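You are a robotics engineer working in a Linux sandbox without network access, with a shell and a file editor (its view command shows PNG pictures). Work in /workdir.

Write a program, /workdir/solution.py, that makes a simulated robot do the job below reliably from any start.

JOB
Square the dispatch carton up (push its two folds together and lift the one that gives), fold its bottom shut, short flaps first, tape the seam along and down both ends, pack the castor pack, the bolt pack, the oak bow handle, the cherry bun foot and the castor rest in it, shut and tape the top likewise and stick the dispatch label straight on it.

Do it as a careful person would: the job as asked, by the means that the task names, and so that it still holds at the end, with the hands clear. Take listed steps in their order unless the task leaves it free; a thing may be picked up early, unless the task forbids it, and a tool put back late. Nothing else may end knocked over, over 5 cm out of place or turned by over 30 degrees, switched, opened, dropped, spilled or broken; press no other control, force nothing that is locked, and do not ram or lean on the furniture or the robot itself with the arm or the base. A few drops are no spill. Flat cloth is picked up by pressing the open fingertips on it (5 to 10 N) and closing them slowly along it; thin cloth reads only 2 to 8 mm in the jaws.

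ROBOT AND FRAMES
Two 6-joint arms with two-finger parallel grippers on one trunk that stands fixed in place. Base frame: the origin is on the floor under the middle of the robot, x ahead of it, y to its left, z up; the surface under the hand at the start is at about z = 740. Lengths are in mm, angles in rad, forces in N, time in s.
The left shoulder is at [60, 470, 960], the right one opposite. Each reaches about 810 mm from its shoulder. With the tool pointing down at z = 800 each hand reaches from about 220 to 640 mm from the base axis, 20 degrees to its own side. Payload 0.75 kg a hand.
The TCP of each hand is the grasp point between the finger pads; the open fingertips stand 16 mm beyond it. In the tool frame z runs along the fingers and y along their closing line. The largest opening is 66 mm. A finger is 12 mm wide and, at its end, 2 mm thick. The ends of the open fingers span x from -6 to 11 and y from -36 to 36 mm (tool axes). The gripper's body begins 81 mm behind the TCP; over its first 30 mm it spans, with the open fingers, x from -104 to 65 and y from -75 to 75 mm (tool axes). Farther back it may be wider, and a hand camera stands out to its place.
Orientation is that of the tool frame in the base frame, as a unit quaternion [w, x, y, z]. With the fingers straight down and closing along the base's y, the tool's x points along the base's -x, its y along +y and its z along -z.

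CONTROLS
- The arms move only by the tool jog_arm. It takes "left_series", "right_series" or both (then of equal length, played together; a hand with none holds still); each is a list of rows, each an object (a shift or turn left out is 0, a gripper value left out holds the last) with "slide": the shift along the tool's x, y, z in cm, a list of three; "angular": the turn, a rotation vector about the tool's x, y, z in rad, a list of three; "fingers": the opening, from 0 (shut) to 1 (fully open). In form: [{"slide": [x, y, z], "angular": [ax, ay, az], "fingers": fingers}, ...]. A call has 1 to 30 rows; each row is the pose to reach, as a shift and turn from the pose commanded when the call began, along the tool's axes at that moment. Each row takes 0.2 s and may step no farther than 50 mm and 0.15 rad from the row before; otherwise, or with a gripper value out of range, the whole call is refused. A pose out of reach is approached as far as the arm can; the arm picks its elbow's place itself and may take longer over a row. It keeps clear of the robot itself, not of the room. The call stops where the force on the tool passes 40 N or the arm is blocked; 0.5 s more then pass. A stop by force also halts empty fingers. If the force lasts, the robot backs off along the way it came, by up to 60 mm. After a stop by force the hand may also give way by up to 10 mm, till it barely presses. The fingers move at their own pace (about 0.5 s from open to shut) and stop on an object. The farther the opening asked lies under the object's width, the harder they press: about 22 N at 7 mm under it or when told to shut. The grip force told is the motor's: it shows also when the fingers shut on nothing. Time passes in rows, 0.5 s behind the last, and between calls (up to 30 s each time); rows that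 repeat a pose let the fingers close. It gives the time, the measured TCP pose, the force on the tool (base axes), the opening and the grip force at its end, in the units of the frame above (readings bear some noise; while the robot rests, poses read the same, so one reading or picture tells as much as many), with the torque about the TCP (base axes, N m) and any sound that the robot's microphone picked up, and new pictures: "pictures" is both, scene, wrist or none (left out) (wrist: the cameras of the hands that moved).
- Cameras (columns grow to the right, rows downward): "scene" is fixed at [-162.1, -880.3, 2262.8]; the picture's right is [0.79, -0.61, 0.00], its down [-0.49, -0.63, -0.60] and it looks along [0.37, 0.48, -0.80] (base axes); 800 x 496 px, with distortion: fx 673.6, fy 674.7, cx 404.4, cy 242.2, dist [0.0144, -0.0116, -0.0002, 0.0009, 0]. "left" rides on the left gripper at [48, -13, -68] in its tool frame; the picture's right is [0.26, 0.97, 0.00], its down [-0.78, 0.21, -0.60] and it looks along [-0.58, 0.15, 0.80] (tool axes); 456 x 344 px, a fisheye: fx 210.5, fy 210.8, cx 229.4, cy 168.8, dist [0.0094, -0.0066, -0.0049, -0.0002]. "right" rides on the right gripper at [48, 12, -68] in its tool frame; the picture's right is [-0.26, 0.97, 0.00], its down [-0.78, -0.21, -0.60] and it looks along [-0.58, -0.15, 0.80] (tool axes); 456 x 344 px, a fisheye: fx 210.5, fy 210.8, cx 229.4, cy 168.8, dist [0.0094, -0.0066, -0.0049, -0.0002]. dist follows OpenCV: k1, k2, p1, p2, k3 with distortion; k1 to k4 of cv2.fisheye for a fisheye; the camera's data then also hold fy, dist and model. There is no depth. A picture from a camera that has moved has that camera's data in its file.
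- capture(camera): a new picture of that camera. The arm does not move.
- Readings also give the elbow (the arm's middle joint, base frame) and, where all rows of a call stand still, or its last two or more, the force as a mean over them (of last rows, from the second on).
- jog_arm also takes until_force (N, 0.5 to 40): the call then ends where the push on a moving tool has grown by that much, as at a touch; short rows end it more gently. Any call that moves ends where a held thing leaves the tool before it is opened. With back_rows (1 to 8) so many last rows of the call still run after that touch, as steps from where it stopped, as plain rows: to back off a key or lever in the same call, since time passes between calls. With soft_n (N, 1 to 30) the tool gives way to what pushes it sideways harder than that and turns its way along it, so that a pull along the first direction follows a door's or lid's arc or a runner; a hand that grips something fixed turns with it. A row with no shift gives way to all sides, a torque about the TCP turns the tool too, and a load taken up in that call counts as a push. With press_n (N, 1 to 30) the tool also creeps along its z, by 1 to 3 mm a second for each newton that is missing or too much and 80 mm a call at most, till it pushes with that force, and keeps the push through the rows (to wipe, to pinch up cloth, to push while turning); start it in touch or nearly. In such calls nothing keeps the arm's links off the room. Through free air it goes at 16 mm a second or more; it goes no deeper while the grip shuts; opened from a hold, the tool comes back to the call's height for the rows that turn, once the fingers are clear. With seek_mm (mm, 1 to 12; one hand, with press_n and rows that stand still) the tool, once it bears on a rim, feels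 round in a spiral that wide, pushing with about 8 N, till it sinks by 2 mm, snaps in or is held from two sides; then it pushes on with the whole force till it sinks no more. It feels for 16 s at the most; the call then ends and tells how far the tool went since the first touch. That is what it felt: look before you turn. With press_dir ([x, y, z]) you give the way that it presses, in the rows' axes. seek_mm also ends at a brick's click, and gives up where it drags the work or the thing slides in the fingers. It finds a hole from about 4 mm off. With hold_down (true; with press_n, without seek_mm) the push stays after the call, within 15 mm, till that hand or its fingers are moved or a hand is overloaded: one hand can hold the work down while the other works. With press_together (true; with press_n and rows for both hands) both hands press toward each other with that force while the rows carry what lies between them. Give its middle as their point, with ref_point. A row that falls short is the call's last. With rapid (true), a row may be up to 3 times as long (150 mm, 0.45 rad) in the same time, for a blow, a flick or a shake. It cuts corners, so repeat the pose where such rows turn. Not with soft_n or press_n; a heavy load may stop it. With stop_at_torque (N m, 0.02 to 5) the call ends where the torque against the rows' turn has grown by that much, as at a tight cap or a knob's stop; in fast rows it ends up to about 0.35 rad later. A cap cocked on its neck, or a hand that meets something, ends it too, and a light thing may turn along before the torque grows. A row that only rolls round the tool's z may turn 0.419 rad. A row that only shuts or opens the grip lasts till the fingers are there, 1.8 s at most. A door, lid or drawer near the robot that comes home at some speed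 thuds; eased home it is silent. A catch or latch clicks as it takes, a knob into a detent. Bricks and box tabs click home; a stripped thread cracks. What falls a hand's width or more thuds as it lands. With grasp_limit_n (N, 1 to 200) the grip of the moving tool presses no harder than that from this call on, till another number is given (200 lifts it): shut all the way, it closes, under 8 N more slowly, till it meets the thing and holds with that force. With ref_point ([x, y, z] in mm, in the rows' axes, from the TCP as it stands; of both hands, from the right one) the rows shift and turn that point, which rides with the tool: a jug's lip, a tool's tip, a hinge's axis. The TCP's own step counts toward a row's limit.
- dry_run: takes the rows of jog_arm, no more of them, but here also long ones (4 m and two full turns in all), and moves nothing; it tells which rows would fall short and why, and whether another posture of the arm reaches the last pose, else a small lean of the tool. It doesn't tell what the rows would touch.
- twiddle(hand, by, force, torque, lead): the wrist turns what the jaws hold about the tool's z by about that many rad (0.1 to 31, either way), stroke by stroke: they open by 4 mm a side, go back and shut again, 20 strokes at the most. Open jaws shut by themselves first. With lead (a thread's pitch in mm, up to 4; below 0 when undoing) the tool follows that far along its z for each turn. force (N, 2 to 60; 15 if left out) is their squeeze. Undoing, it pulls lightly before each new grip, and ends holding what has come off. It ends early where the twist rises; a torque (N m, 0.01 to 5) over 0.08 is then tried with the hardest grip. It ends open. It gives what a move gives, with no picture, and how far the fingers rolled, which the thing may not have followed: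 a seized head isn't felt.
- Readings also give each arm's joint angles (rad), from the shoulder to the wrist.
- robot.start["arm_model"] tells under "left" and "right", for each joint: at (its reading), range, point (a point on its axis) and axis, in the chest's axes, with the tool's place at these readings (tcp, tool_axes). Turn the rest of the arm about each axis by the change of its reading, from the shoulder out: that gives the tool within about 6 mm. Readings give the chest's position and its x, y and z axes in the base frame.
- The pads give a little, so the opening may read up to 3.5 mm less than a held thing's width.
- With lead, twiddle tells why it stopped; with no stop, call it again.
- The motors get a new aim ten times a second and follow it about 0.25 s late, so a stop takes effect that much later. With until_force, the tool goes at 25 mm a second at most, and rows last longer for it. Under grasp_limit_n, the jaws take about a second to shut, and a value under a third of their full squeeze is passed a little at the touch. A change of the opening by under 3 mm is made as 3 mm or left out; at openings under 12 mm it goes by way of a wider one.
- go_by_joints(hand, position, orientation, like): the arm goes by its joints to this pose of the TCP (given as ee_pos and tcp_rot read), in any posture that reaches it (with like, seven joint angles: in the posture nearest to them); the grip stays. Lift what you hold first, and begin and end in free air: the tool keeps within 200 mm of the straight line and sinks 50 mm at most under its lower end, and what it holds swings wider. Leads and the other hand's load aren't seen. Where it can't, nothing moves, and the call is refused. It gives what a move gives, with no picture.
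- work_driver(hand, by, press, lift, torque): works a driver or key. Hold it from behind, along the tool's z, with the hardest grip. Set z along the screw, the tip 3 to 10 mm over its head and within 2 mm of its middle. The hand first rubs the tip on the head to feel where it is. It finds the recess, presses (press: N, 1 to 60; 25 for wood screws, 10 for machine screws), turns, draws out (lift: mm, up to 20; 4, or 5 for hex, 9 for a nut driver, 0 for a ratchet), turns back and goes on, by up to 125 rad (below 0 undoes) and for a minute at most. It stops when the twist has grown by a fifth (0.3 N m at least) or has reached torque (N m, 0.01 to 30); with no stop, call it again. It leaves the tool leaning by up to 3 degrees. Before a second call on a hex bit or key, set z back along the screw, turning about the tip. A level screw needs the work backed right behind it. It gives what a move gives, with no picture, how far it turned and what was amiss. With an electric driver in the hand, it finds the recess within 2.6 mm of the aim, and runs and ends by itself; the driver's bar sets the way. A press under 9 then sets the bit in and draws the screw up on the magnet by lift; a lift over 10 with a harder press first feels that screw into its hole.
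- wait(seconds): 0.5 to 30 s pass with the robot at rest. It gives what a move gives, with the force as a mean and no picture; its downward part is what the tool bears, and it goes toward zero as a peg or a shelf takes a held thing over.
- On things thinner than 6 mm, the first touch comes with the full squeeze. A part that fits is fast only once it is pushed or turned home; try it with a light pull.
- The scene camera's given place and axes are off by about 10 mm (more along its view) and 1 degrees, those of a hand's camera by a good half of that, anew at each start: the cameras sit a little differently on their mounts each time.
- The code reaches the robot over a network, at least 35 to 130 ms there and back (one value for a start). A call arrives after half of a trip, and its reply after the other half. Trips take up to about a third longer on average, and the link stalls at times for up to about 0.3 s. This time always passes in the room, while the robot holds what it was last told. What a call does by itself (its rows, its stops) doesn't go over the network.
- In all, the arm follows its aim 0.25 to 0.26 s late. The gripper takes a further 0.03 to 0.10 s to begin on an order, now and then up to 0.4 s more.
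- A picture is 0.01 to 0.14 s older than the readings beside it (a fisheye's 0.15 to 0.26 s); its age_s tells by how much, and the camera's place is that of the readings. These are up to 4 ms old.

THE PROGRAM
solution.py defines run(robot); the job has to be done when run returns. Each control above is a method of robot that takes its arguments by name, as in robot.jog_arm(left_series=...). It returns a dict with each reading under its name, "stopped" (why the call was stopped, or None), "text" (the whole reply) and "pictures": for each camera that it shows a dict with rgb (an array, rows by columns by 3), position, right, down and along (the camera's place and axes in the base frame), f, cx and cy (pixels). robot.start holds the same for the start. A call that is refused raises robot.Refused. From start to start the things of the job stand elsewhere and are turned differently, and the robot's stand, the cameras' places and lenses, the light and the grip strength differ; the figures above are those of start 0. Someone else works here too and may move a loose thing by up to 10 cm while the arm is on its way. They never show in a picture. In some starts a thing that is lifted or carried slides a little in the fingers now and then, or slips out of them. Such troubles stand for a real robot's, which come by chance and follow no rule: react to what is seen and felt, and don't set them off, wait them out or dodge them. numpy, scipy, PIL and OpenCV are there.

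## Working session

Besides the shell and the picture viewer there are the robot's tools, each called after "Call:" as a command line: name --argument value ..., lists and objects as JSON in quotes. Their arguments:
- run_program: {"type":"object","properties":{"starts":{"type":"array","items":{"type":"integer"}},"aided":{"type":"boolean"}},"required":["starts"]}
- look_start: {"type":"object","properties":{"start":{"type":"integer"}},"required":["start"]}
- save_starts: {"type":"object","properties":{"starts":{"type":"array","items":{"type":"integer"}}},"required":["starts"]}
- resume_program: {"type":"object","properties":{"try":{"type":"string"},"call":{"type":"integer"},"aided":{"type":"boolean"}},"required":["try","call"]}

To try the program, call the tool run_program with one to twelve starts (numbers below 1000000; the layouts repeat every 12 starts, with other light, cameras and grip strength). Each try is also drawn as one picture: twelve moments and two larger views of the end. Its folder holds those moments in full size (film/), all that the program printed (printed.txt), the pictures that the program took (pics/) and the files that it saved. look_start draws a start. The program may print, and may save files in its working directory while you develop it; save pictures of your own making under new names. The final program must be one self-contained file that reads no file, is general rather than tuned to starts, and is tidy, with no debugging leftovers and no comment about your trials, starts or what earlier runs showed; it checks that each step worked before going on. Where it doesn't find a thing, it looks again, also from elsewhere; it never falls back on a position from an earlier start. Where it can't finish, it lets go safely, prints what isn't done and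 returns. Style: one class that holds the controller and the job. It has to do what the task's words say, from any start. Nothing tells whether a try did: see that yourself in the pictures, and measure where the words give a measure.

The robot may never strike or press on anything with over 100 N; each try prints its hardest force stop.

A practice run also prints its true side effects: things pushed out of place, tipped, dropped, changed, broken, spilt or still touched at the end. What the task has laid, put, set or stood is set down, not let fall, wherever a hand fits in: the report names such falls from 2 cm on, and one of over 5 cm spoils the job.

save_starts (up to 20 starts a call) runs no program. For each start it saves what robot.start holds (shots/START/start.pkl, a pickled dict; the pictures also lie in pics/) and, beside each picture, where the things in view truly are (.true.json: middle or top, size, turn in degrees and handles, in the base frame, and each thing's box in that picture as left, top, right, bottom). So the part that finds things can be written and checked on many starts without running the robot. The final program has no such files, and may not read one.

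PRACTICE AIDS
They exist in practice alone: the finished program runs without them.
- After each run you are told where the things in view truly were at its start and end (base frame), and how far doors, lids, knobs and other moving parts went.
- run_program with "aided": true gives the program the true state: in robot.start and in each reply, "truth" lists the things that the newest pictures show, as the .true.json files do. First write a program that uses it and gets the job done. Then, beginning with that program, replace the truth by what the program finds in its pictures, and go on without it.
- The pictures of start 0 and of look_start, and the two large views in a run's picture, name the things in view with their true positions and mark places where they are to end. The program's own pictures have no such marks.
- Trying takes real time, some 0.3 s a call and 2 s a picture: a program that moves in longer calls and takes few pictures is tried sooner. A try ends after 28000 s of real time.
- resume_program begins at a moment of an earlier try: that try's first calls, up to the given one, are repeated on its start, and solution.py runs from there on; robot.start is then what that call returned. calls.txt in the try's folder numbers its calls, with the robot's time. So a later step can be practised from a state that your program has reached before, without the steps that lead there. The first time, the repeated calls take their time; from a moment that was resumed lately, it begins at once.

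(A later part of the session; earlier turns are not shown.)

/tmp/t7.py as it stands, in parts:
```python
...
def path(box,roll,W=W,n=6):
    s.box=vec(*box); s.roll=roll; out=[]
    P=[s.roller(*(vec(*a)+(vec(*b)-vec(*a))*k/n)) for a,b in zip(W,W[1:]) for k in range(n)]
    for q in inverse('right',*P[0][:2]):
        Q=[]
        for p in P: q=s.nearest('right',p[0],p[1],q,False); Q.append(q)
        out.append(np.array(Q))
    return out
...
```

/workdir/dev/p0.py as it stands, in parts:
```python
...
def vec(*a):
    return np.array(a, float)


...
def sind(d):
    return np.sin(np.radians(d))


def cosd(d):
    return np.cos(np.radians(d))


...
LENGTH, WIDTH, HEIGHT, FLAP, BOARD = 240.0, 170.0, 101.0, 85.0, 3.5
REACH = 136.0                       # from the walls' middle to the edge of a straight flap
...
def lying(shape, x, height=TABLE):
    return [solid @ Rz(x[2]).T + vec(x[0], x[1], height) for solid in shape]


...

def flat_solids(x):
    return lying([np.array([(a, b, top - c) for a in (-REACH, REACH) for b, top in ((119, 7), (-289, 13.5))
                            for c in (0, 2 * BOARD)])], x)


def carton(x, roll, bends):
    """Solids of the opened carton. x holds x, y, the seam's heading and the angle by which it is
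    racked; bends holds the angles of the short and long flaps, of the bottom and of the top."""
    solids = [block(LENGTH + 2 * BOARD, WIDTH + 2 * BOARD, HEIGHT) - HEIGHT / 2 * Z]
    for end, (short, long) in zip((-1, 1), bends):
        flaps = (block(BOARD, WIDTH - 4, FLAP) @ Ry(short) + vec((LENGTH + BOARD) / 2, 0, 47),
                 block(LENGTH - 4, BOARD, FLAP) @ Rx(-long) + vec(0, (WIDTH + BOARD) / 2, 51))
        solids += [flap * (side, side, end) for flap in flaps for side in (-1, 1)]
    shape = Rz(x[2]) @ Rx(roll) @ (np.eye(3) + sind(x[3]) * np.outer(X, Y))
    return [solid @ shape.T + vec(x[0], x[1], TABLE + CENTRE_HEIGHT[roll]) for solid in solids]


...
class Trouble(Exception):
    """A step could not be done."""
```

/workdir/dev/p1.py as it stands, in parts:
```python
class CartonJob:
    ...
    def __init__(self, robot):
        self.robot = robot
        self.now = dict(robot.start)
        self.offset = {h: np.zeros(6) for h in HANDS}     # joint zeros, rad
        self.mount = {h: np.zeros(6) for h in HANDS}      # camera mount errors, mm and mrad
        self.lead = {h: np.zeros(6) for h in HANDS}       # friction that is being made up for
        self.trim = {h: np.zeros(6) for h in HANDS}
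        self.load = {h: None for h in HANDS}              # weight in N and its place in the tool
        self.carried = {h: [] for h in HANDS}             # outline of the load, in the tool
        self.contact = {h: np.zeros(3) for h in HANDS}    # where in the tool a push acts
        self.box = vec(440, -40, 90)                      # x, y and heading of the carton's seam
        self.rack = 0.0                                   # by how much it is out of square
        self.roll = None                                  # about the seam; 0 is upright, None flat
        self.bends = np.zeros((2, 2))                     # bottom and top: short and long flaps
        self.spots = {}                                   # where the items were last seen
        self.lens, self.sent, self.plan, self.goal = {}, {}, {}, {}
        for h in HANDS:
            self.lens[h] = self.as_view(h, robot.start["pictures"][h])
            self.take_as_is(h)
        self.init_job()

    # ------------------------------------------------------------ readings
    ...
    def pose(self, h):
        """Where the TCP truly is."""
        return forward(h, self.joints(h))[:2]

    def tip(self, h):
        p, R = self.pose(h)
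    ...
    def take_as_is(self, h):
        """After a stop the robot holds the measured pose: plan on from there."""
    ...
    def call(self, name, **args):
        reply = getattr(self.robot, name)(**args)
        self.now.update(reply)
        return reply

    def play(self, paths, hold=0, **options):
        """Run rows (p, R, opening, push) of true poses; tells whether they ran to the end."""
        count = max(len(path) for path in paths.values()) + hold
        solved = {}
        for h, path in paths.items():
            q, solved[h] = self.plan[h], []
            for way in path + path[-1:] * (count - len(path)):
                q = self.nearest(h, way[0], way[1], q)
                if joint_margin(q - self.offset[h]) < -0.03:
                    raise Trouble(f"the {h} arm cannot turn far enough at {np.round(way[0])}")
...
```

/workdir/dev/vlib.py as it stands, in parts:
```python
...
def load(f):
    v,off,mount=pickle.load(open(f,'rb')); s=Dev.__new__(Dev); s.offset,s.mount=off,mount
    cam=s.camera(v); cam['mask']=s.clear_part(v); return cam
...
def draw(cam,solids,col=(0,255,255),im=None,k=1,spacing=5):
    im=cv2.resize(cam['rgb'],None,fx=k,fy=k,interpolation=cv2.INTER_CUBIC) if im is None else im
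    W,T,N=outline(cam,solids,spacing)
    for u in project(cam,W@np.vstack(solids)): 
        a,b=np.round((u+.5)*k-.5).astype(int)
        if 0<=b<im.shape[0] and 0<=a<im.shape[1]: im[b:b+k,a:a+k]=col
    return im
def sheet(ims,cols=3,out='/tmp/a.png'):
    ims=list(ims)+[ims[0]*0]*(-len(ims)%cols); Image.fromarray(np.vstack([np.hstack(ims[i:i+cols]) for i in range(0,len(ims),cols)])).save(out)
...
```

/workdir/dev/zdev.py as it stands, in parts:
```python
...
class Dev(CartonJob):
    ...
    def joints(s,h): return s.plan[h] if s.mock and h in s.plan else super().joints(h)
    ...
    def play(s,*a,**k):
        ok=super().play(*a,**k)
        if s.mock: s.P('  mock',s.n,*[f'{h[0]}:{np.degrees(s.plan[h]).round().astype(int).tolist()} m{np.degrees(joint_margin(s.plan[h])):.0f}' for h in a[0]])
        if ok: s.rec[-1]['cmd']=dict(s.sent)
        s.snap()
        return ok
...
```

```bash
cd /workdir; for k in 1 3 5 7; do echo "== $k"; dev/lg runs/071_start$k; done
```

```text
== 1
cal [424.7 26.4 16.9] [-0.2 0 0.1 -0.1 0.3 -0.2] [0.7 -0.3 0.6 -0.9 -2.5 1.7]
 find tape gun [455.4 -355.6 2.9] 0.9797297297297297
 roll -2.8099310650198253 -367.3105750757043
 MOVED 27 carton [424.0, 24.0, 742.0] [424.0, 48.0, 742.0]
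 flat [422.1 47.3 -0.2] 0.9549763033175356 [array([0.5, 1.1, -0.4]), array([-0.4, -1.4, 0.3])]
 roll 108.2493424508863 -372.75628082180924
 flat [419.9 48.8 -0.2] 0.4051094890510949 [array([1.9, 3.6, 2.3]), array([-3.8, -0.1, -3.2])]
 flat [423 47.1 -0.4] 0.9604651162790697 [array([0 , 0.4, -0.3]), array([-0.7, -0.6, 0.5])]
 flat [418.2 51.6 -1.2] 0.3832116788321168 [array([-14.6, 0.1, 3.4]), array([-2.1, -3.1, -2.2])]
 flat [422.9 47.1 -0.4] 0.969626168224299 [array([-0 , 0.4, -0.3]), array([-0.6, -0.6, 0.4])]
 flat [419.4 48.5 -0.6] 0.3777372262773723 [array([5.5, 4.5, 3 ]), array([-2.9, 0.1, -2.9])]
 flat [422.9 47.1 -0.4] 0.9607390300230947 [array([-0.2, 0.3, -0.3]), array([-0.6, -0.5, 0.4])]
 table [129.5 0.5] [-301.4 0.2]
[52] lift t=80.5 C[426, 53, 742] y-91 t0 a=15.4 
 [129.4 0.5] [-277.9 48.5]
[53] 40 t=82.3 C[422, 51, 742] y-93 t0 a=42.4 
 [123 0.7] [-246.8 116.7]
[57] hook55 t=90.5 C[424, 52, 742] y-92 t0 a=56.7 
 >> 58 stopped in row 3 (left hand): the force on the tool passed its limit at 40 N (the readings are from after the stop); the commanded pose is now the mea
[59] 90 t=92.6 C[424, 46, 754] y-94 t6 a=46.7 
[61] 133 t=98.1 C[430, 59, 742] y-92 t0 a=15.3 
 fit 66 [456.3 -30.9 60.8 -3.9] q0.13 err [29.3 -7.9 -27.2] [-8.5 -5 4.2] [7.5 2.1 5.9]
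 fit 69 [450.5 -75.9 90.2 8.2] q0.25 err [23.5 -52.9 2.2] [-6.1 -2.4 -5.9] [5.6 -0.1 0.1]
 fit 72 [428.4 -104.9 91.3 -4.9] q0.20 err [1.4 -81.9 3.3] [-6.6 6.1 -3.4] [4.8 2.4 -2.8]
Traceback run:1576 exp:1477 g:1571 square_up:964 find_box:845 Trouble('the carton is not where and how it should be')
real 182 s, sim 126 s
== 3
cal [491.9 16.1 -21.2] [1.3 0.4 -0.2 -3.4 -1.1 -1.7] [1.2 -0 0.2 -2.9 -0.8 -0.1]
 find tape gun [524 -381.5 5.4] 1.0
 roll 229.07744424236478 -302.356665438857
 flat [493.1 17.9 -20.1] 0.7832764505119455 [array([2.4, -4 , -1 ]), array([-0.4, -0.3, -0.3])]
 table [129.3 -1 ] [-299.2 0.8]
[32] lift t=47.4 C[495, 24, 743] y-112 t1 a=15.2 
 [129.6 -0.7] [-280.4 47 ]
[33] 40 t=49.2 C[492, 23, 744] y-113 t1 a=43 
 [122.8 -0.8] [-249.7 118.3]
[37] hook55 t=57.2 C[494, 22, 742] y-112 t0 a=56.6 
[39] 90 t=61.4 C[454, -82, 742] y-113 t0 a=92.8 
[41] 133 t=66.5 C[450, -82, 742] y-113 t0 a=135 
 fit 46 [447.2 -80.9 67.6 3.3] q0.87 err [1.7 -0.9 0.6] [0.5 1.4 -0.3] [-0.6 -0.6 0 ]
[46] square_up t=87.8 C[443, -85, 742] y-113 t0 a=93.5 
 fit 57 [388.7 -12.4 92.4 -2.5] q0.95 err [0.7 -1.4 0.4] [1 0.1 0.1] [-0.5 0.2 0.3]
[57] tumble t=116.9 C[301, -10, 876] y-88 t90 a=87.1 
[60] 140 t=134.5 C[298, -12, 876] y-88 t90 a=87.5 lbo=148 rbo=148 
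[61] fold_short_flaps t=137.7 C[297, -12, 876] y-88 t90 a=87.7 lbo=95 rbo=96 
 fit 64 [385.8 -13.6 92 -1.8] q0.87 err [2.3 -1.6 0 ] [-0 1.1 -0.2] [-0.2 -0.9 0.2]
 fit 75 [424.5 -79.4 135.7 2.1] q0.90 err [0.5 -1.4 -0.3] [-0.6 0.1 0.4] [0.2 -0.1 -0.3]
[75] shift t=164.7 C[365, -142, 876] y-44 t90 a=91.7 lbo=89 rbo=88 
[84] flat t=177.5 C[359, -147, 876] y-44 t90 fbo=3 
[91] flat t=186.8 C[356, -151, 876] y-44 t90 ft=7 
[93] fold_long_flaps t=192.8 C[357, -148, 876] y-45 t90 a=91.6 babo=53 bat=2 fbo=51 lbo=89 rbo=89 
 find tape gun [523.7 -381.7 5.7] 0.9807692307692307
 near [522.4 -381.5 5.6] 0.8125
 in hand [-0.1 -2 52.9 1 ] 0.784
103 measured g58 tw-1.1 true [-452 43 44] model [-447 55 36] F [-0.2 -0.9 -5.1]
 fit 105 [417.3 -86.2 135.3 2.3] q0.96 err [0.3 -1.2 0.3]
 in hand [-2.5 -8.2 55.8 0.7] 0.8515625
110 measured g56 tw-0.5 true [-193 5 11] model [-199 -1 4] F [3.8 3.8 -4.4]
111 (-160, -56, -35) g56 tw-0.7 true [-155 4 -56] model [-162 0 -60] F [-3.6 -2.5 -4.5]
112 (-135, -52, -35, (8, 1)) g57 tw3.2 true [-135 4 -57] model [-134 -2 -51] F [-10.3 -1.8 -4.9]
 >> 113 heard: rip, rip
113 (-124, 16, -5, (2, -1)) g58 tw1.1 true [-111 5 13] model [-114 -3 17] F [-1.9 -3.5 -1.8]
 >> 114 heard: rip, rip, rip
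114 (-65, 13, 20, (2, -14)) g58 tw0.6 true [-58 7 12] model [-61 -0 16] F [-1.9 -2.6 7.9]
 >> 117 heard: rip, rip, rip
117 (100, 13, 35, (2, -11)) g57 tw2.3 true [101 6 12] model [106 0 14] F [-2.8 3.4 4.6]
 >> 118 heard: rip
118 (135, -8, 62, (-9, -2)) g57 tw2.3 true [93 1 12] model [99 -6 11] F [0.3 -0.4 2.2]
 >> 119 heard: rip
119 (135, -50, 62, (-9, -2)) g60 tw12.0 true [74 2 14] model [93 -12 -15] F [0.4 -0.6 8.4]
120 (136, -55, 36, (-6, -1)) g61 tw15.0 true [62 1 12] model [98 -17 -11] F [3.3 -2.2 11.5]
 >> 121 heard: rip, snap
121 (185, 30, 35) g64 tw-3.5 true [195 26 27] model [182 -1 37] F [-3.2 3.6 -5.7]
Traceback run:1576 exp:1477 g:1571 seal:1436 put_gun_back:1166 swing:634 Trouble('the right hand cannot reach [522 -412 971]')
real 371 s, sim 254 s
== 5
cal [442.9 50.3 -2 ] [-0.2 -0.2 0.4 1 0.1 0.6] [1 -0.7 1.3 -2.2 -1.6 -1.4]
 find tape gun [469.7 -339.8 3.9] 0.9873417721518988
 roll 112.46837157508882 -355.39757432552574
 flat [438.1 52.6 0.2] 0.591549295774648 [array([-1.3, 0.6, 0.4]), array([-0.9, -3.6, -4 ])]
 table [116.7 13.8] [-298.6 1.2]
[32] lift t=48.4 C[448, 85, 742] y-94 t0 a=2 
 [88.1 12.9] [-244.6 54.4]
[33] 40 t=50.2 C[458, 75, 742] y-94 t0 a=2 
 [111 10.7] [-236.4 118 ]
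 flat [454.2 73.8 -3.3] 0.9567307692307693 [array([-0.3, 1.2, -0.1]), array([0.5, -1.9, -0 ])]
 flat [453.5 76.7 -2.1] 0.6533101045296168 [array([5.7, -1.8, -1 ]), array([-1.4, -2.7, -3.5])]
 table [115.7 15.6] [-298.9 1.4]
[45] lift t=70.1 C[457, 111, 742] y-96 t0 a=2 
 [77.1 13.5] [-238.2 56.6]
[46] 40 t=72.1 C[471, 97, 742] y-97 t0 a=2 
 [109.5 11.3] [-237.9 117.9]
 flat [469.5 97.5 -7 ] 0.9788732394366197 [array([-1.3, 1.2, 0 ]), array([2.3, -0.1, -0.4])]
 flat [470.7 99.3 -6.2] 0.6159292035398231 [array([4.5, -1.5, -0.8]), array([-1.1, 0.1, -2 ])]
 table [113.3 18 ] [-299.9 1.4]
[58] lift t=92.0 C[477, 107, 742] y-99 t0 a=2 
 [65.4 14 ] [-243.5 58.4]
[59] 40 t=94.0 C[488, 88, 742] y-100 t0 a=2 
 [105.5 10.6] [-240.9 117.2]
 flat [483.2 85.1 -9.1] 0.9675174013921114 [array([-0.7, 0.9, -0.2]), array([2.1, -0.8, -0.4])]
 flat [483 87.4 -8 ] 0.6179577464788732 [array([3.4, -1.3, -0.6]), array([-1.3, -0.8, -2.7])]
 table [127.8 0.9] [-299.4 1.5]
 >> 71 stopped in row 15 (right hand): the arm was blocked; the commanded pose is now the measured one
[71] lift t=113.1 C[492, 91, 742] y-99 t0 a=3.1 
 [124.3 1.1] [-288.3 14 ]
[72] 40 t=115.3 C[495, 83, 742] y-98 t0 a=2 
 [114.5 1.1] [-240.4 114 ]
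 flat [393.8 33.1 -37.5] 0.8251928020565553 [array([-2 , 1.8, -0.2]), array([0.4, -1.9, -0.3])]
Traceback run:1576 exp:1477 g:1571 square_up:968 Trouble('the folds did not give')
real 186 s, sim 122 s
== 7
cal [386.7 62.6 0.7] [0.7 0.3 -0.1 -1.4 -0.6 1 ] [2.4 -0 0.3 -6 -1.8 -1 ]
 find tape gun [381 -340.3 -11.2] 0.3858267716535433
 find tape gun [515.1 -211.6 3.3] 0.29245283018867924
 find tape gun [353.5 -334.3 -8.2] 0.9810126582278481
 roll 39.73228723134406 -382.4903642319838
 flat [387.3 64.5 1.1] 0.635036496350365 [array([1.8, -3.8, -0.4]), array([-3.1, -1 , -0.8])]
 table [128.9 0.5] [-299.6 0.5]
[36] lift t=53.5 C[387, 72, 743] y-89 t1 a=15.6 
 [129.1 0.6] [-279.4 48.3]
[37] 40 t=55.2 C[385, 70, 743] y-90 t1 a=43.2 
 [122.9 0.6] [-248.3 117.8]
[41] hook55 t=63.4 C[387, 70, 742] y-90 t0 a=56.8 
 >> 42 stopped in row 4 (left hand): the force on the tool passed its limit at 43 N (the readings are from after the stop); the commanded pose is now the mea
[43] 90 t=65.6 C[386, 68, 754] y-91 t6 a=46.7 
[45] 133 t=71.1 C[390, 82, 742] y-91 t0 a=16.2 
 fit 50 [418 65 86.6 -0.4] q0.30 err [29.5 64.5 -2.4] [-0 -1 -0.5] [-12.1 1.4 1.3]
 fit 53 [414.2 -60.8 91.4 4.1] q0.26 err [25.7 -61.3 2.4] [-2.5 -10.7 1.7] [4.3 0 -0 ]
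 fit 56 [392.6 17.7 88 40.6] q0.38 err [4.1 17.2 -1 ] [1.1 -3.1 0.6] [2.1 5.6 -2.7]
Traceback run:1576 exp:1477 g:1571 square_up:964 find_box:845 Trouble('the carton is not where and how it should be')
real 145 s, sim 98 s
```

```bash
cd /workdir && cat dev/rec.py dev/film.py | head -40; python3 - <<'E'
import pickle,numpy as np
np.set_printoptions(precision=1,suppress=True,linewidth=200)
for run,ks in (('071_start1',(57,58)),('071_start7',(41,42)),('071_start3',(37,38,39,117,118,119,120))):
    r=pickle.load(open(f'runs/{run}/rec.pkl','rb'))
    for k in ks:
        x=r[k-1]; print(run,k)
        for h in('left','right'): print('   ',h,x[h+'_ee_pos'],x[h+'_force'],np.degrees(np.delete(x[h+'_joint angles'],2)), x[h+'_elbow'], x.get('cmd',{}).get(h,[0])[0])
        print('   ',[l[:400] for l in x['text'].split('\n') if l and not l.startswith(('left_','right_','t:','chest'))])
E
```

```text
"""rec.py RUN from to : readings per call"""
import sys,pickle,numpy as np
np.set_printoptions(precision=0,suppress=True)
r=pickle.load(open(sys.argv[1]+'/rec.pkl','rb')); a,b=int(sys.argv[2]),int(sys.argv[3])
for i,x in list(enumerate(r))[a:b]:
    o=f"{i} t={x.get('t')} "
    for h in('left','right'):
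        if h+'_ee_pos' in x:
            o+=f"{h[0]} {np.array(x[h+'_ee_pos'])} F{np.array(x[h+'_force'])} "
            if 'cmd' in x: o+=f"e{np.array(x[h+'_ee_pos'])-x['cmd'][h][0]} "
    for t in x.get('truth') or []:
        if t['name']=='dispatch carton': o+=f"C{t['centre']} {t['yaw']} {t['tilt']} "
        if t['name'].endswith('left wall'): o+=f"a={t['now']} {t['centre']}"
    print(o)
"""film.py RUN i j k.. : crops of film frames"""
import sys,glob
from PIL import Image,ImageDraw
fs=sorted(glob.glob(sys.argv[1]+'/film/*.png')); fs=[fs[int(i)] for i in sys.argv[2:]]
n=min(3,len(fs)); W,H=480,420; o=Image.new('RGB',(W*n,H*((len(fs)+n-1)//n)))
for i,f in enumerate(fs):
    im=Image.open(f).convert('RGB'); w,h=im.size; c=im.crop((int(.33*w),int(.12*h),int(.73*w),int(.12*h+.35*w))).resize((W,H),Image.BICUBIC)
    ImageDraw.Draw(c).text((3,3),f.split('/')[-1],fill='yellow'); o.paste(c,(i%n*W,i//n*H))
o.save('/tmp/a.png')
071_start1 57
    left [397.0, 183.5, 754.9] [0.6, 3.7, 5.4] [ 28.8  33.9 111.8  56.8  31.9 -20.2] [250.1, 364.9, 1175.9] [391.6 174.  757.6]
    right [396.8, -137.5, 897.8] [-1.4, -4.9, 2.5] [40.4 23.4 89.8 11.7 60.8 34.9] [191.9, -357.0, 1212.0] [ 388.8 -122.9  905.7]
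    ["left joints allow a turn about the tool's z of: [2.618, -3.316]", "right joints allow a turn about the tool's z of: [2.443, -3.665]"]
071_start1 58
    left [399.7, 178.7, 755.2] [0.6, -1.1, 0.5] [ 29.5  34.4 110.4  54.5  32.  -16.4] [250.1, 362.0, 1174.1] 0
    right [390.6, -146.2, 898.0] [-2.3, -3.5, 1.3] [40.1 22.1 91.9 11.6 60.9 33.8] [189.1, -362.0, 1216.2] 0
    ["left joints allow a turn about the tool's z of: [2.793, -3.316]", "right joints allow a turn about the tool's z of: [2.443, -3.665]", 'stops so far: 1, the hardest at 40 N', 'stopped in row 3 (left hand): the force on the tool passed its limit at 40 N (the readings are from after the stop); the commanded pose is now the measured one']
071_start7 41
    left [359.9, 201.9, 757.7] [0.5, 1.5, 5.7] [ 29.   29.3 122.4  67.9  28.9 -30.6] [233.9, 373.9, 1192.9] [356.3 195.6 759.9]
    right [368.5, -119.8, 903.0] [-0.2, -6.7, 3.1] [42.9 20.9 93.5 16.  58.2 40.5] [178.9, -359.1, 1218.9] [ 360.7 -104.6  910. ]
    ["left joints allow a turn about the tool's z of: [2.443, -3.491]", "right joints allow a turn about the tool's z of: [2.269, -3.665]"]
071_start7 42
    left [362.2, 200.0, 758.0] [-0.6, 1.8, -1.0] [ 29.3  29.4 121.2  64.5  29.1 -25. ] [234.1, 372.1, 1192.0] 0
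    right [362.6, -130.6, 902.4] [-2.0, -4.2, 0.0] [42.1 19.6 95.6 16.6 58.8 39. ] [175.9, -365.0, 1223.0] 0
    ["left joints allow a turn about the tool's z of: [2.618, -3.491]", "right joints allow a turn about the tool's z of: [2.269, -3.665]", 'stops so far: 1, the hardest at 43 N', 'stopped in row 4 (left hand): the force on the tool passed its limit at 43 N (the readings are from after the stop); the commanded pose is now the measured one']
071_start3 37
    left [518.8, 157.3, 762.3] [0.4, 6.7, 10.4] [ 22.8  55.1  66.   38.5  62.7 -12.1] [318.0, 361.9, 1083.3] [505.6 137.3 761.6]
    right [411.6, -147.9, 899.7] [-2.8, -7.7, 4.5] [39.1 21.4 92.9  9.9 55.2 57.5] [188.0, -365.9, 1216.9] [ 407.  -131.8  908.1]
    ["left joints allow a turn about the tool's z of: [2.793, -3.142]", "right joints allow a turn about the tool's z of: [1.92, -4.014]"]
071_start3 38
    left [485.4, 56.9, 763.3] [0.8, 4.8, -1.1] [ 30.5  60.6  60.   52.7  61.7 -12.2] [310.1, 322.0, 1055.9] [477.   42.4 774.2]
    right [403.6, -158.8, 928.1] [-4.8, -6.8, 2.7] [38.5 17.5 93.1 10.  59.6 56.8] [175.1, -379.2, 1228.0] [ 402.5 -147.5  934.7]
    ["left joints allow a turn about the tool's z of: [2.793, -3.142]", "right joints allow a turn about the tool's z of: [1.92, -4.014]"]
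071_start3 39
    left [485.4, 56.9, 763.3] [1.7, 3.6, -0.2] [ 30.5  60.6  60.   52.8  61.7 -12.2] [309.9, 323.1, 1055.0] [477.   42.4 774.2]
    right [403.6, -158.6, 928.1] [-4.0, -4.7, 9.0] [38.6 17.6 92.9  9.8 59.9 57. ] [175.0, -378.2, 1228.1] [ 401.9 -152.4  927.1]
    ["right joints allow a turn about the tool's z of: [1.92, -4.014]"]
071_start3 117
    left [435.6, 4.3, 952.8] [0.9, 1.5, 19.5] [ 39.6  34.6  71.   46.5  55.7 -13. ] [229.2, 330.1, 1173.1] [432.8   9.2 927.7]
    right [292.5, 26.0, 1102.4] [-0.4, -4.4, 4.6] [ 80.2  14.9  81.2 -58.2  58.2  40.8] [83.0, -337.1, 1234.9] [ 284.5   31.2 1100.8]
    ["right joints allow a turn about the tool's z of: [2.269, -3.665]", 'heard: rip, rip, rip']
071_start3 118
    left [435.6, 4.3, 952.8] [-0.9, 1.7, 20.0] [ 39.6  34.5  71.1  46.5  55.6 -13. ] [229.2, 330.1, 1173.1] [432.8   9.2 927.7]
    right [256.4, 82.2, 1037.4] [0.1, 0.5, 2.2] [ 89.2  37.7  65.3 -75.8  77.3  32.1] [63.0, -240.0, 1161.1] [ 261.7   81.4 1040.9]
    ["right joints allow a turn about the tool's z of: [2.443, -3.491]", 'heard: rip']
071_start3 119
    left [435.6, 4.2, 952.8] [0.1, 0.8, 19.1] [ 39.6  34.5  71.1  46.5  55.6 -13. ] [229.2, 330.1, 1173.1] [432.8   9.2 927.7]
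    right [259.6, 82.3, 1005.5] [0.1, 0.7, 8.4] [ 89.   39.8  68.9 -78.9  76.   36.2] [64.1, -232.1, 1152.0] [261.8  81.5 997.9]
    ["right joints allow a turn about the tool's z of: [2.269, -3.665]", 'heard: rip']
071_start3 120
    left [435.7, 4.2, 952.7] [0.1, 1.5, 19.0] [ 39.6  34.5  71.1  46.5  55.5 -13. ] [229.2, 330.1, 1173.1] [432.8   9.2 927.7]
    right [290.6, 41.7, 1064.6] [-0.8, 3.9, 11.5] [ 82.3  20.5  83.3 -69.1  58.9  47.1] [82.0, -311.0, 1219.9] [ 295.3   36.7 1054.4]
    ["right joints allow a turn about the tool's z of: [2.094, -3.84]"]
```

View /workdir/runs/071_start7/film.png

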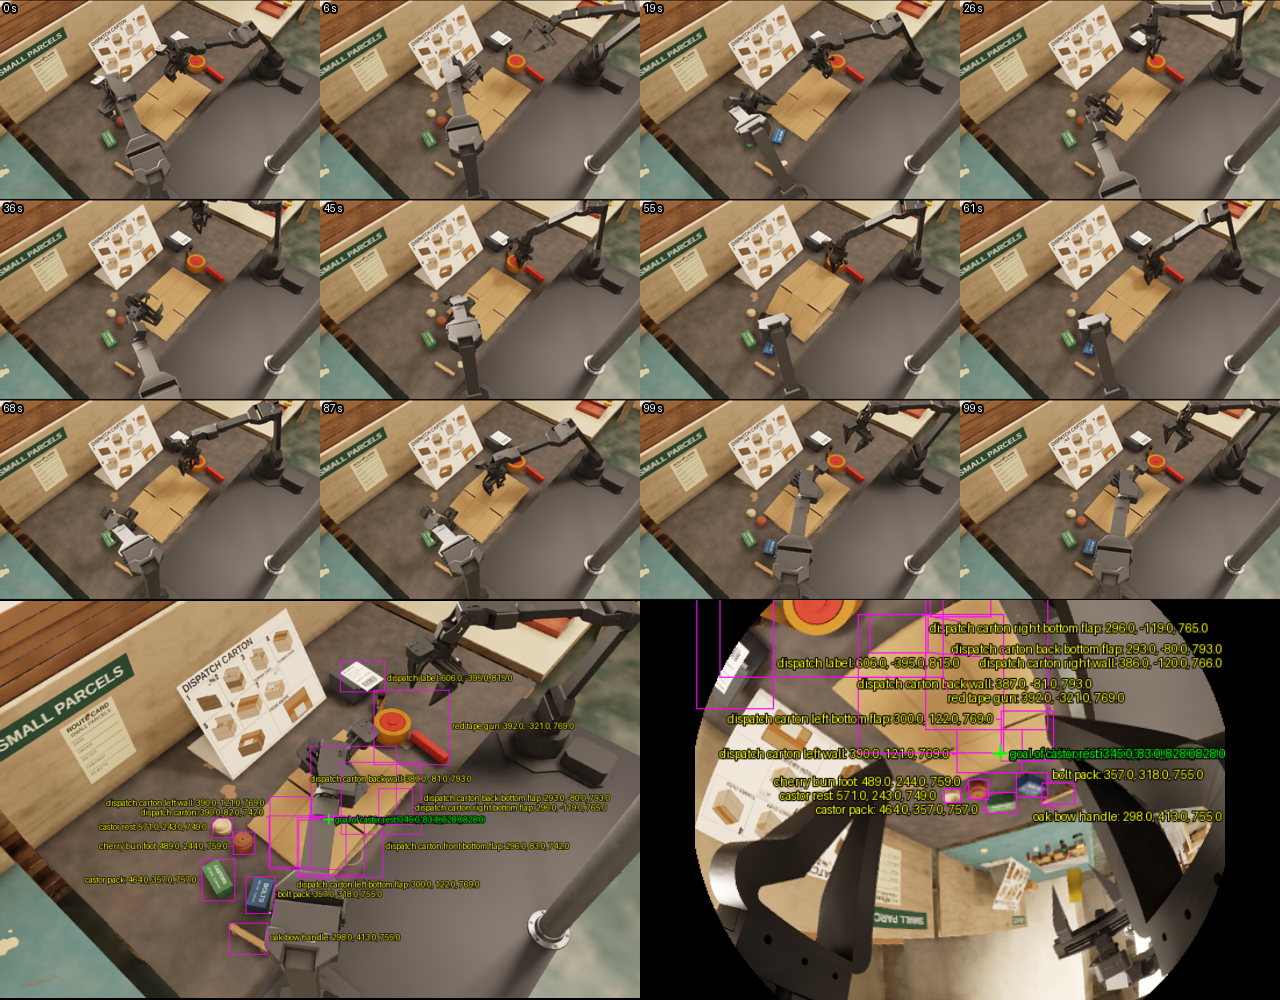

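```bash
cd /workdir && cat dev/vlib.py; ls runs/071_start1/views | tr '\n' ' '
```

```text
import sys,glob,pickle,time; sys.path.insert(0,'/workdir')
from solution import *
from PIL import Image
def load(f):
    v,off,mount=pickle.load(open(f,'rb')); s=Dev.__new__(Dev); s.offset,s.mount=off,mount
    cam=s.camera(v); cam['mask']=s.clear_part(v); return cam
def truebox(T,head=90):
    if 'carton' not in T: return None
    c=vec(*T['carton']['centre'][:2]); hd=head+wrap(T['carton']['yaw']-head,180); n=(Rz(hd)@Y)[:2]
    if T['carton']['tilt']<20 or T['carton']['tilt']>160: m=c
    elif 'back wall' in T: m=(c+T['back wall']['centre'][:2])/2
    else:
        w=[vec(*T[k]['centre'][:2]) for k in('left wall','right wall') if k in T]
        if not w: return None
        m=c+86.75*n*np.sign((w[0]-c)@n)
    return vec(*m,hd)
def draw(cam,solids,col=(0,255,255),im=None,k=1,spacing=5):
    im=cv2.resize(cam['rgb'],None,fx=k,fy=k,interpolation=cv2.INTER_CUBIC) if im is None else im
    W,T,N=outline(cam,solids,spacing)
    for u in project(cam,W@np.vstack(solids)): 
        a,b=np.round((u+.5)*k-.5).astype(int)
        if 0<=b<im.shape[0] and 0<=a<im.shape[1]: im[b:b+k,a:a+k]=col
    return im
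def sheet(ims,cols=3,out='/tmp/a.png'):
    ims=list(ims)+[ims[0]*0]*(-len(ims)%cols); Image.fromarray(np.vstack([np.hstack(ims[i:i+cols]) for i in range(0,len(ims),cols)])).save(out)
def locate_item(cams,item):
    spots=grid(np.arange(220,800,8),np.arange(40,560,8),[TABLE+item.size[2]])
    model=lambda x:lying(item.shape,x)
    score=np.max([sample(tinted(c['rgb'],item.tint,2)*c['mask'],project(c,spots)) for c in cams],0)
    found=[]
    for _ in range(8):
        k=score.argmax()
        if score[k]<40: break
        x=np.r_[spots[k,:2],0]; score[np.linalg.norm(spots-spots[k],axis=1)<45]=0
        x=search(cams,model,x,item.tint,item.size[0]/2,[0] if item.round else range(0,180,12))
        found.append(fit(cams,model,x,item.tint,vec(20,20,.1 if item.round else 20),(5,3),4)[::-1])
    return sorted(found,key=lambda f:-f[0])
000_l.pkl 000_r.pkl 004_l.pkl 005_r.pkl 007_l.pkl 008_r.pkl 010_l.pkl 011_r.pkl 013_l.pkl 014_r.pkl 016_l.pkl 017_r.pkl 019_l.pkl 020_r.pkl 022_l.pkl 023_r.pkl 025_r.pkl 029_l.pkl 030_r.pkl 032_l.pkl 033_r.pkl 035_l.pkl 036_r.pkl 038_l.pkl 039_r.pkl 041_l.pkl 042_r.pkl 044_l.pkl 045_r.pkl 047_l.pkl 048_r.pkl 065_l.pkl 066_r.pkl 068_l.pkl 069_r.pkl 071_l.pkl 072_r.pkl 
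```

```bash
cd /workdir && cat > /tmp/t.py <<'E'
import sys; sys.path.insert(0,'/workdir/dev')
from vlib import *
ims=[]
for f,x in (('071_start1/views/032_l',(423,47,-.4)),('071_start1/views/033_r',(423,47,-.4)),('071_start5/views/027_l',(443,50,-2)),('071_start5/views/028_r',(443,50,-2))):
    c=load(f'runs/{f}.pkl'); ims.append(draw(c,flat_solids(vec(*x)),k=1))
sheet(ims,2)
E
python3 /tmp/t.py
```

```text
(no output)
```

View /tmp/a.png

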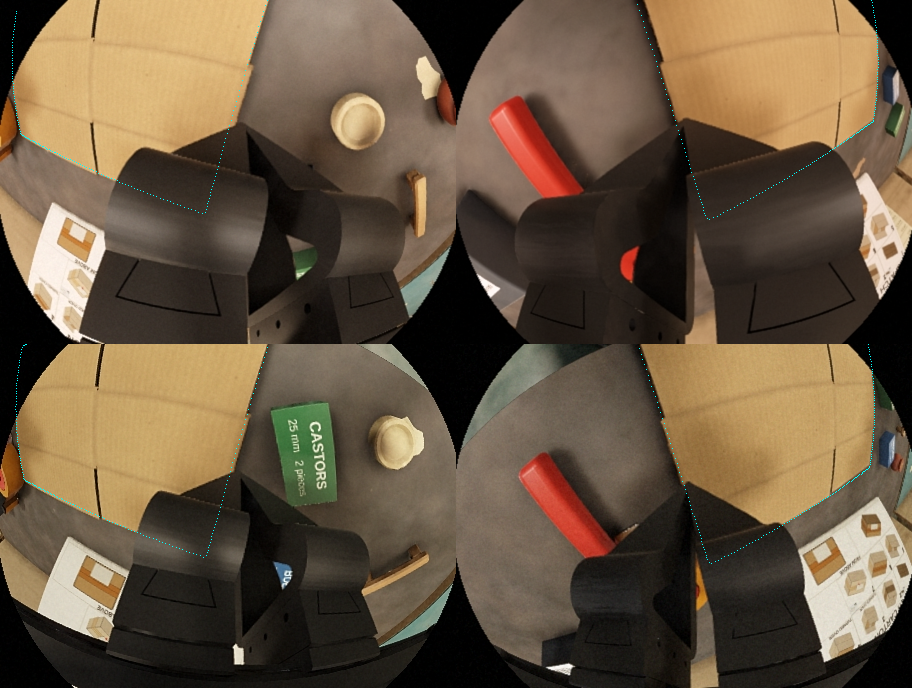

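```bash
cd /workdir && python3 - <<'E'
def sub(f,a,b):
    t=open(f).read(); assert t.count(a)==1,(f,a,t.count(a)); open(f,'w').write(t.replace(a,b))
def cut(f,a,z,b):
    t=open(f).read(); i=t.index(a); j=t.index(z,i) if z else len(t); open(f,'w').write(t[:i]+b+t[j:])
# stops raise
sub('dev/p1.py','''"""Run rows (p, R, opening, push) of true poses; tells whether they ran to the end."""''','''"""Run rows (p, R, opening, push) of true poses."""''')
sub('dev/p1.py','''                    self.take_as_is(h)
                return False
''','''                    self.take_as_is(h)
                raise Trouble(f"a move was stopped: {reply['stopped']}")
''')
sub('dev/p1.py','''self.joints(h))
        return True
''','''self.joints(h))
''')
sub('dev/p1.py','''        self.now.update(reply)
        return reply
''','''        self.now.update(reply)
        self.rips += reply["text"].count("rip,") + reply["text"].count("rip\\n")
        return reply
''') if 0 else None
sub('dev/zdev.py','''        ok=super().play(*a,**k)
''','''        super().play(*a,**k); ok=True
''')
# flat model with an angle
cut('dev/p0.py','def flat_solids(x):','def carton(','''def flat_solids(x):
    """The carton on its front wall: x, y, turn and the angle to which its end walls have risen."""
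    rise = vec(-WIDTH * cosd(x[3]), WIDTH * sind(x[3]))
    section = ((119, 0), (119, 7), (-119, 0), rise + (-119, 0), rise + (-119, 7), rise + (119, 7))
    return lying([np.array([(a, *point) for a in (-REACH, REACH) for point in section])], x)


''')
E
grep -n "def locate" -A10 dev/p5.py | head -14; python3 - <<'E'
import pickle
r=pickle.load(open('/workdir/runs/071_start3/rec.pkl','rb'))
print({k:v for k,v in r[120].items() if k not in('truth',)})
E
```

```text
3:    def locate(self, cams, model, x, tint, span, turn):
4-        """Pose of a thing on the table within a span and a turn from x, and how well it fits."""
5-        if self.roll is not None:
6-            cams = [dict(cam, mask=cam["mask"] * ~fill(cam, self.solids, 5)) for cam in cams]
7-        if span > 40:
8-            x = search(cams, model, x, tint, span, np.arange(-turn, turn + 1, 8))
9-        x = search(cams, model, x, tint, 30, range(-8, 9, 4))
10-        return fit(cams, model, x, tint, vec(20, 20, 10), (8, 4, 3), 5)
11-
12-    def find_thing(self, name, model, tint, places):
13-        """Look for a thing of the table's right part at one place after the other."""
{'stopped': None, 'text': "t: 251.5\nleft_ee_pos: [435.6, 4.3, 952.8]\nleft_tcp_rot: [0.064, 0.251, 0.887, -0.383]\nleft_force: [-0.2, 0.4, 19.9]\nleft_torque: [-0.03, 0.11, -0.04]\nleft_grip_width: 0.0\nleft_finger_force: 23.9\nleft_joint angles: [0.691, 0.602, 0.0, 1.241, 0.812, 0.969, -0.227]\nleft_elbow: [229.2, 330.1, 1173.1]\nright_ee_pos: [237.1, 84.0, 1122.9]\nright_tcp_rot: [0.497, -0.443, 0.743, -0.066]\nright_force: [-0.3, -4.8, -5.7]\nright_torque: [0.2, 0.1, 0.0]\nright_grip_width: 22.3\nright_finger_force: 32.7\nright_joint angles: [1.534, 0.461, 0.0, 1.042, -0.984, 1.229, 0.609]\nright_elbow: [67.0, -283.0, 1202.1]\nright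 joints allow a turn about the tool's z of: [2.443, -3.665]\nchest position: [-0.2, 0.1, 960.0]\nchest axes: [[1.0, 0.0, 0.0003], [0.0, 1.0, -0.0001], [-0.0003, 0.0001, 1.0]]\nheard: rip, snap", 't': 251.5, 'left_ee_pos': [435.6, 4.3, 952.8], 'left_tcp_rot': [0.064, 0.251, 0.887, -0.383], 'left_force': [-0.2, 0.4, 19.9], 'left_torque': [-0.03, 0.11, -0.04], 'left_grip_width': 0.0, 'left_finger_force': 23.9, 'left_joint angles': [0.691, 0.602, 0.0, 1.241, 0.812, 0.969, -0.227], 'left_elbow': [229.2, 330.1, 1173.1], 'right_ee_pos': [237.1, 84.0, 1122.9], 'right_tcp_rot': [0.497, -0.443, 0.743, -0.066], 'right_force': [-0.3, -4.8, -5.7], 'right_torque': [0.2, 0.1, 0.0], 'right_grip_width': 22.3, 'right_finger_force': 32.7, 'right_joint angles': [1.534, 0.461, 0.0, 1.042, -0.984, 1.229, 0.609], 'right_elbow': [67.0, -283.0, 1202.1], "right joints allow a turn about the tool's z of": [2.443, -3.665], 'chest position': [-0.2, 0.1, 960.0], 'chest axes': [[1.0, 0.0, 0.0003], [0.0, 1.0, -0.0001], [-0.0003, 0.0001, 1.0]], 'heard': 'rip, snap', 'cmd': {'left': (array([432.80234797,   9.196446  , 927.68226619]), array([[-0.86433744,  0.49248018, -0.10190226],
       [ 0.42439529,  0.605547  , -0.67320239],
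       [-0.26983223, -0.62512087, -0.73240321]])), 'right': (array([ 234.194017  ,   84.74635298, 1140.96277381]), array([[-0.0887268 , -0.58583571,  0.80555824],
       [-0.70152716,  0.61088245,  0.36699084],
       [-0.70709773, -0.53255906, -0.46518131]]))}}
```

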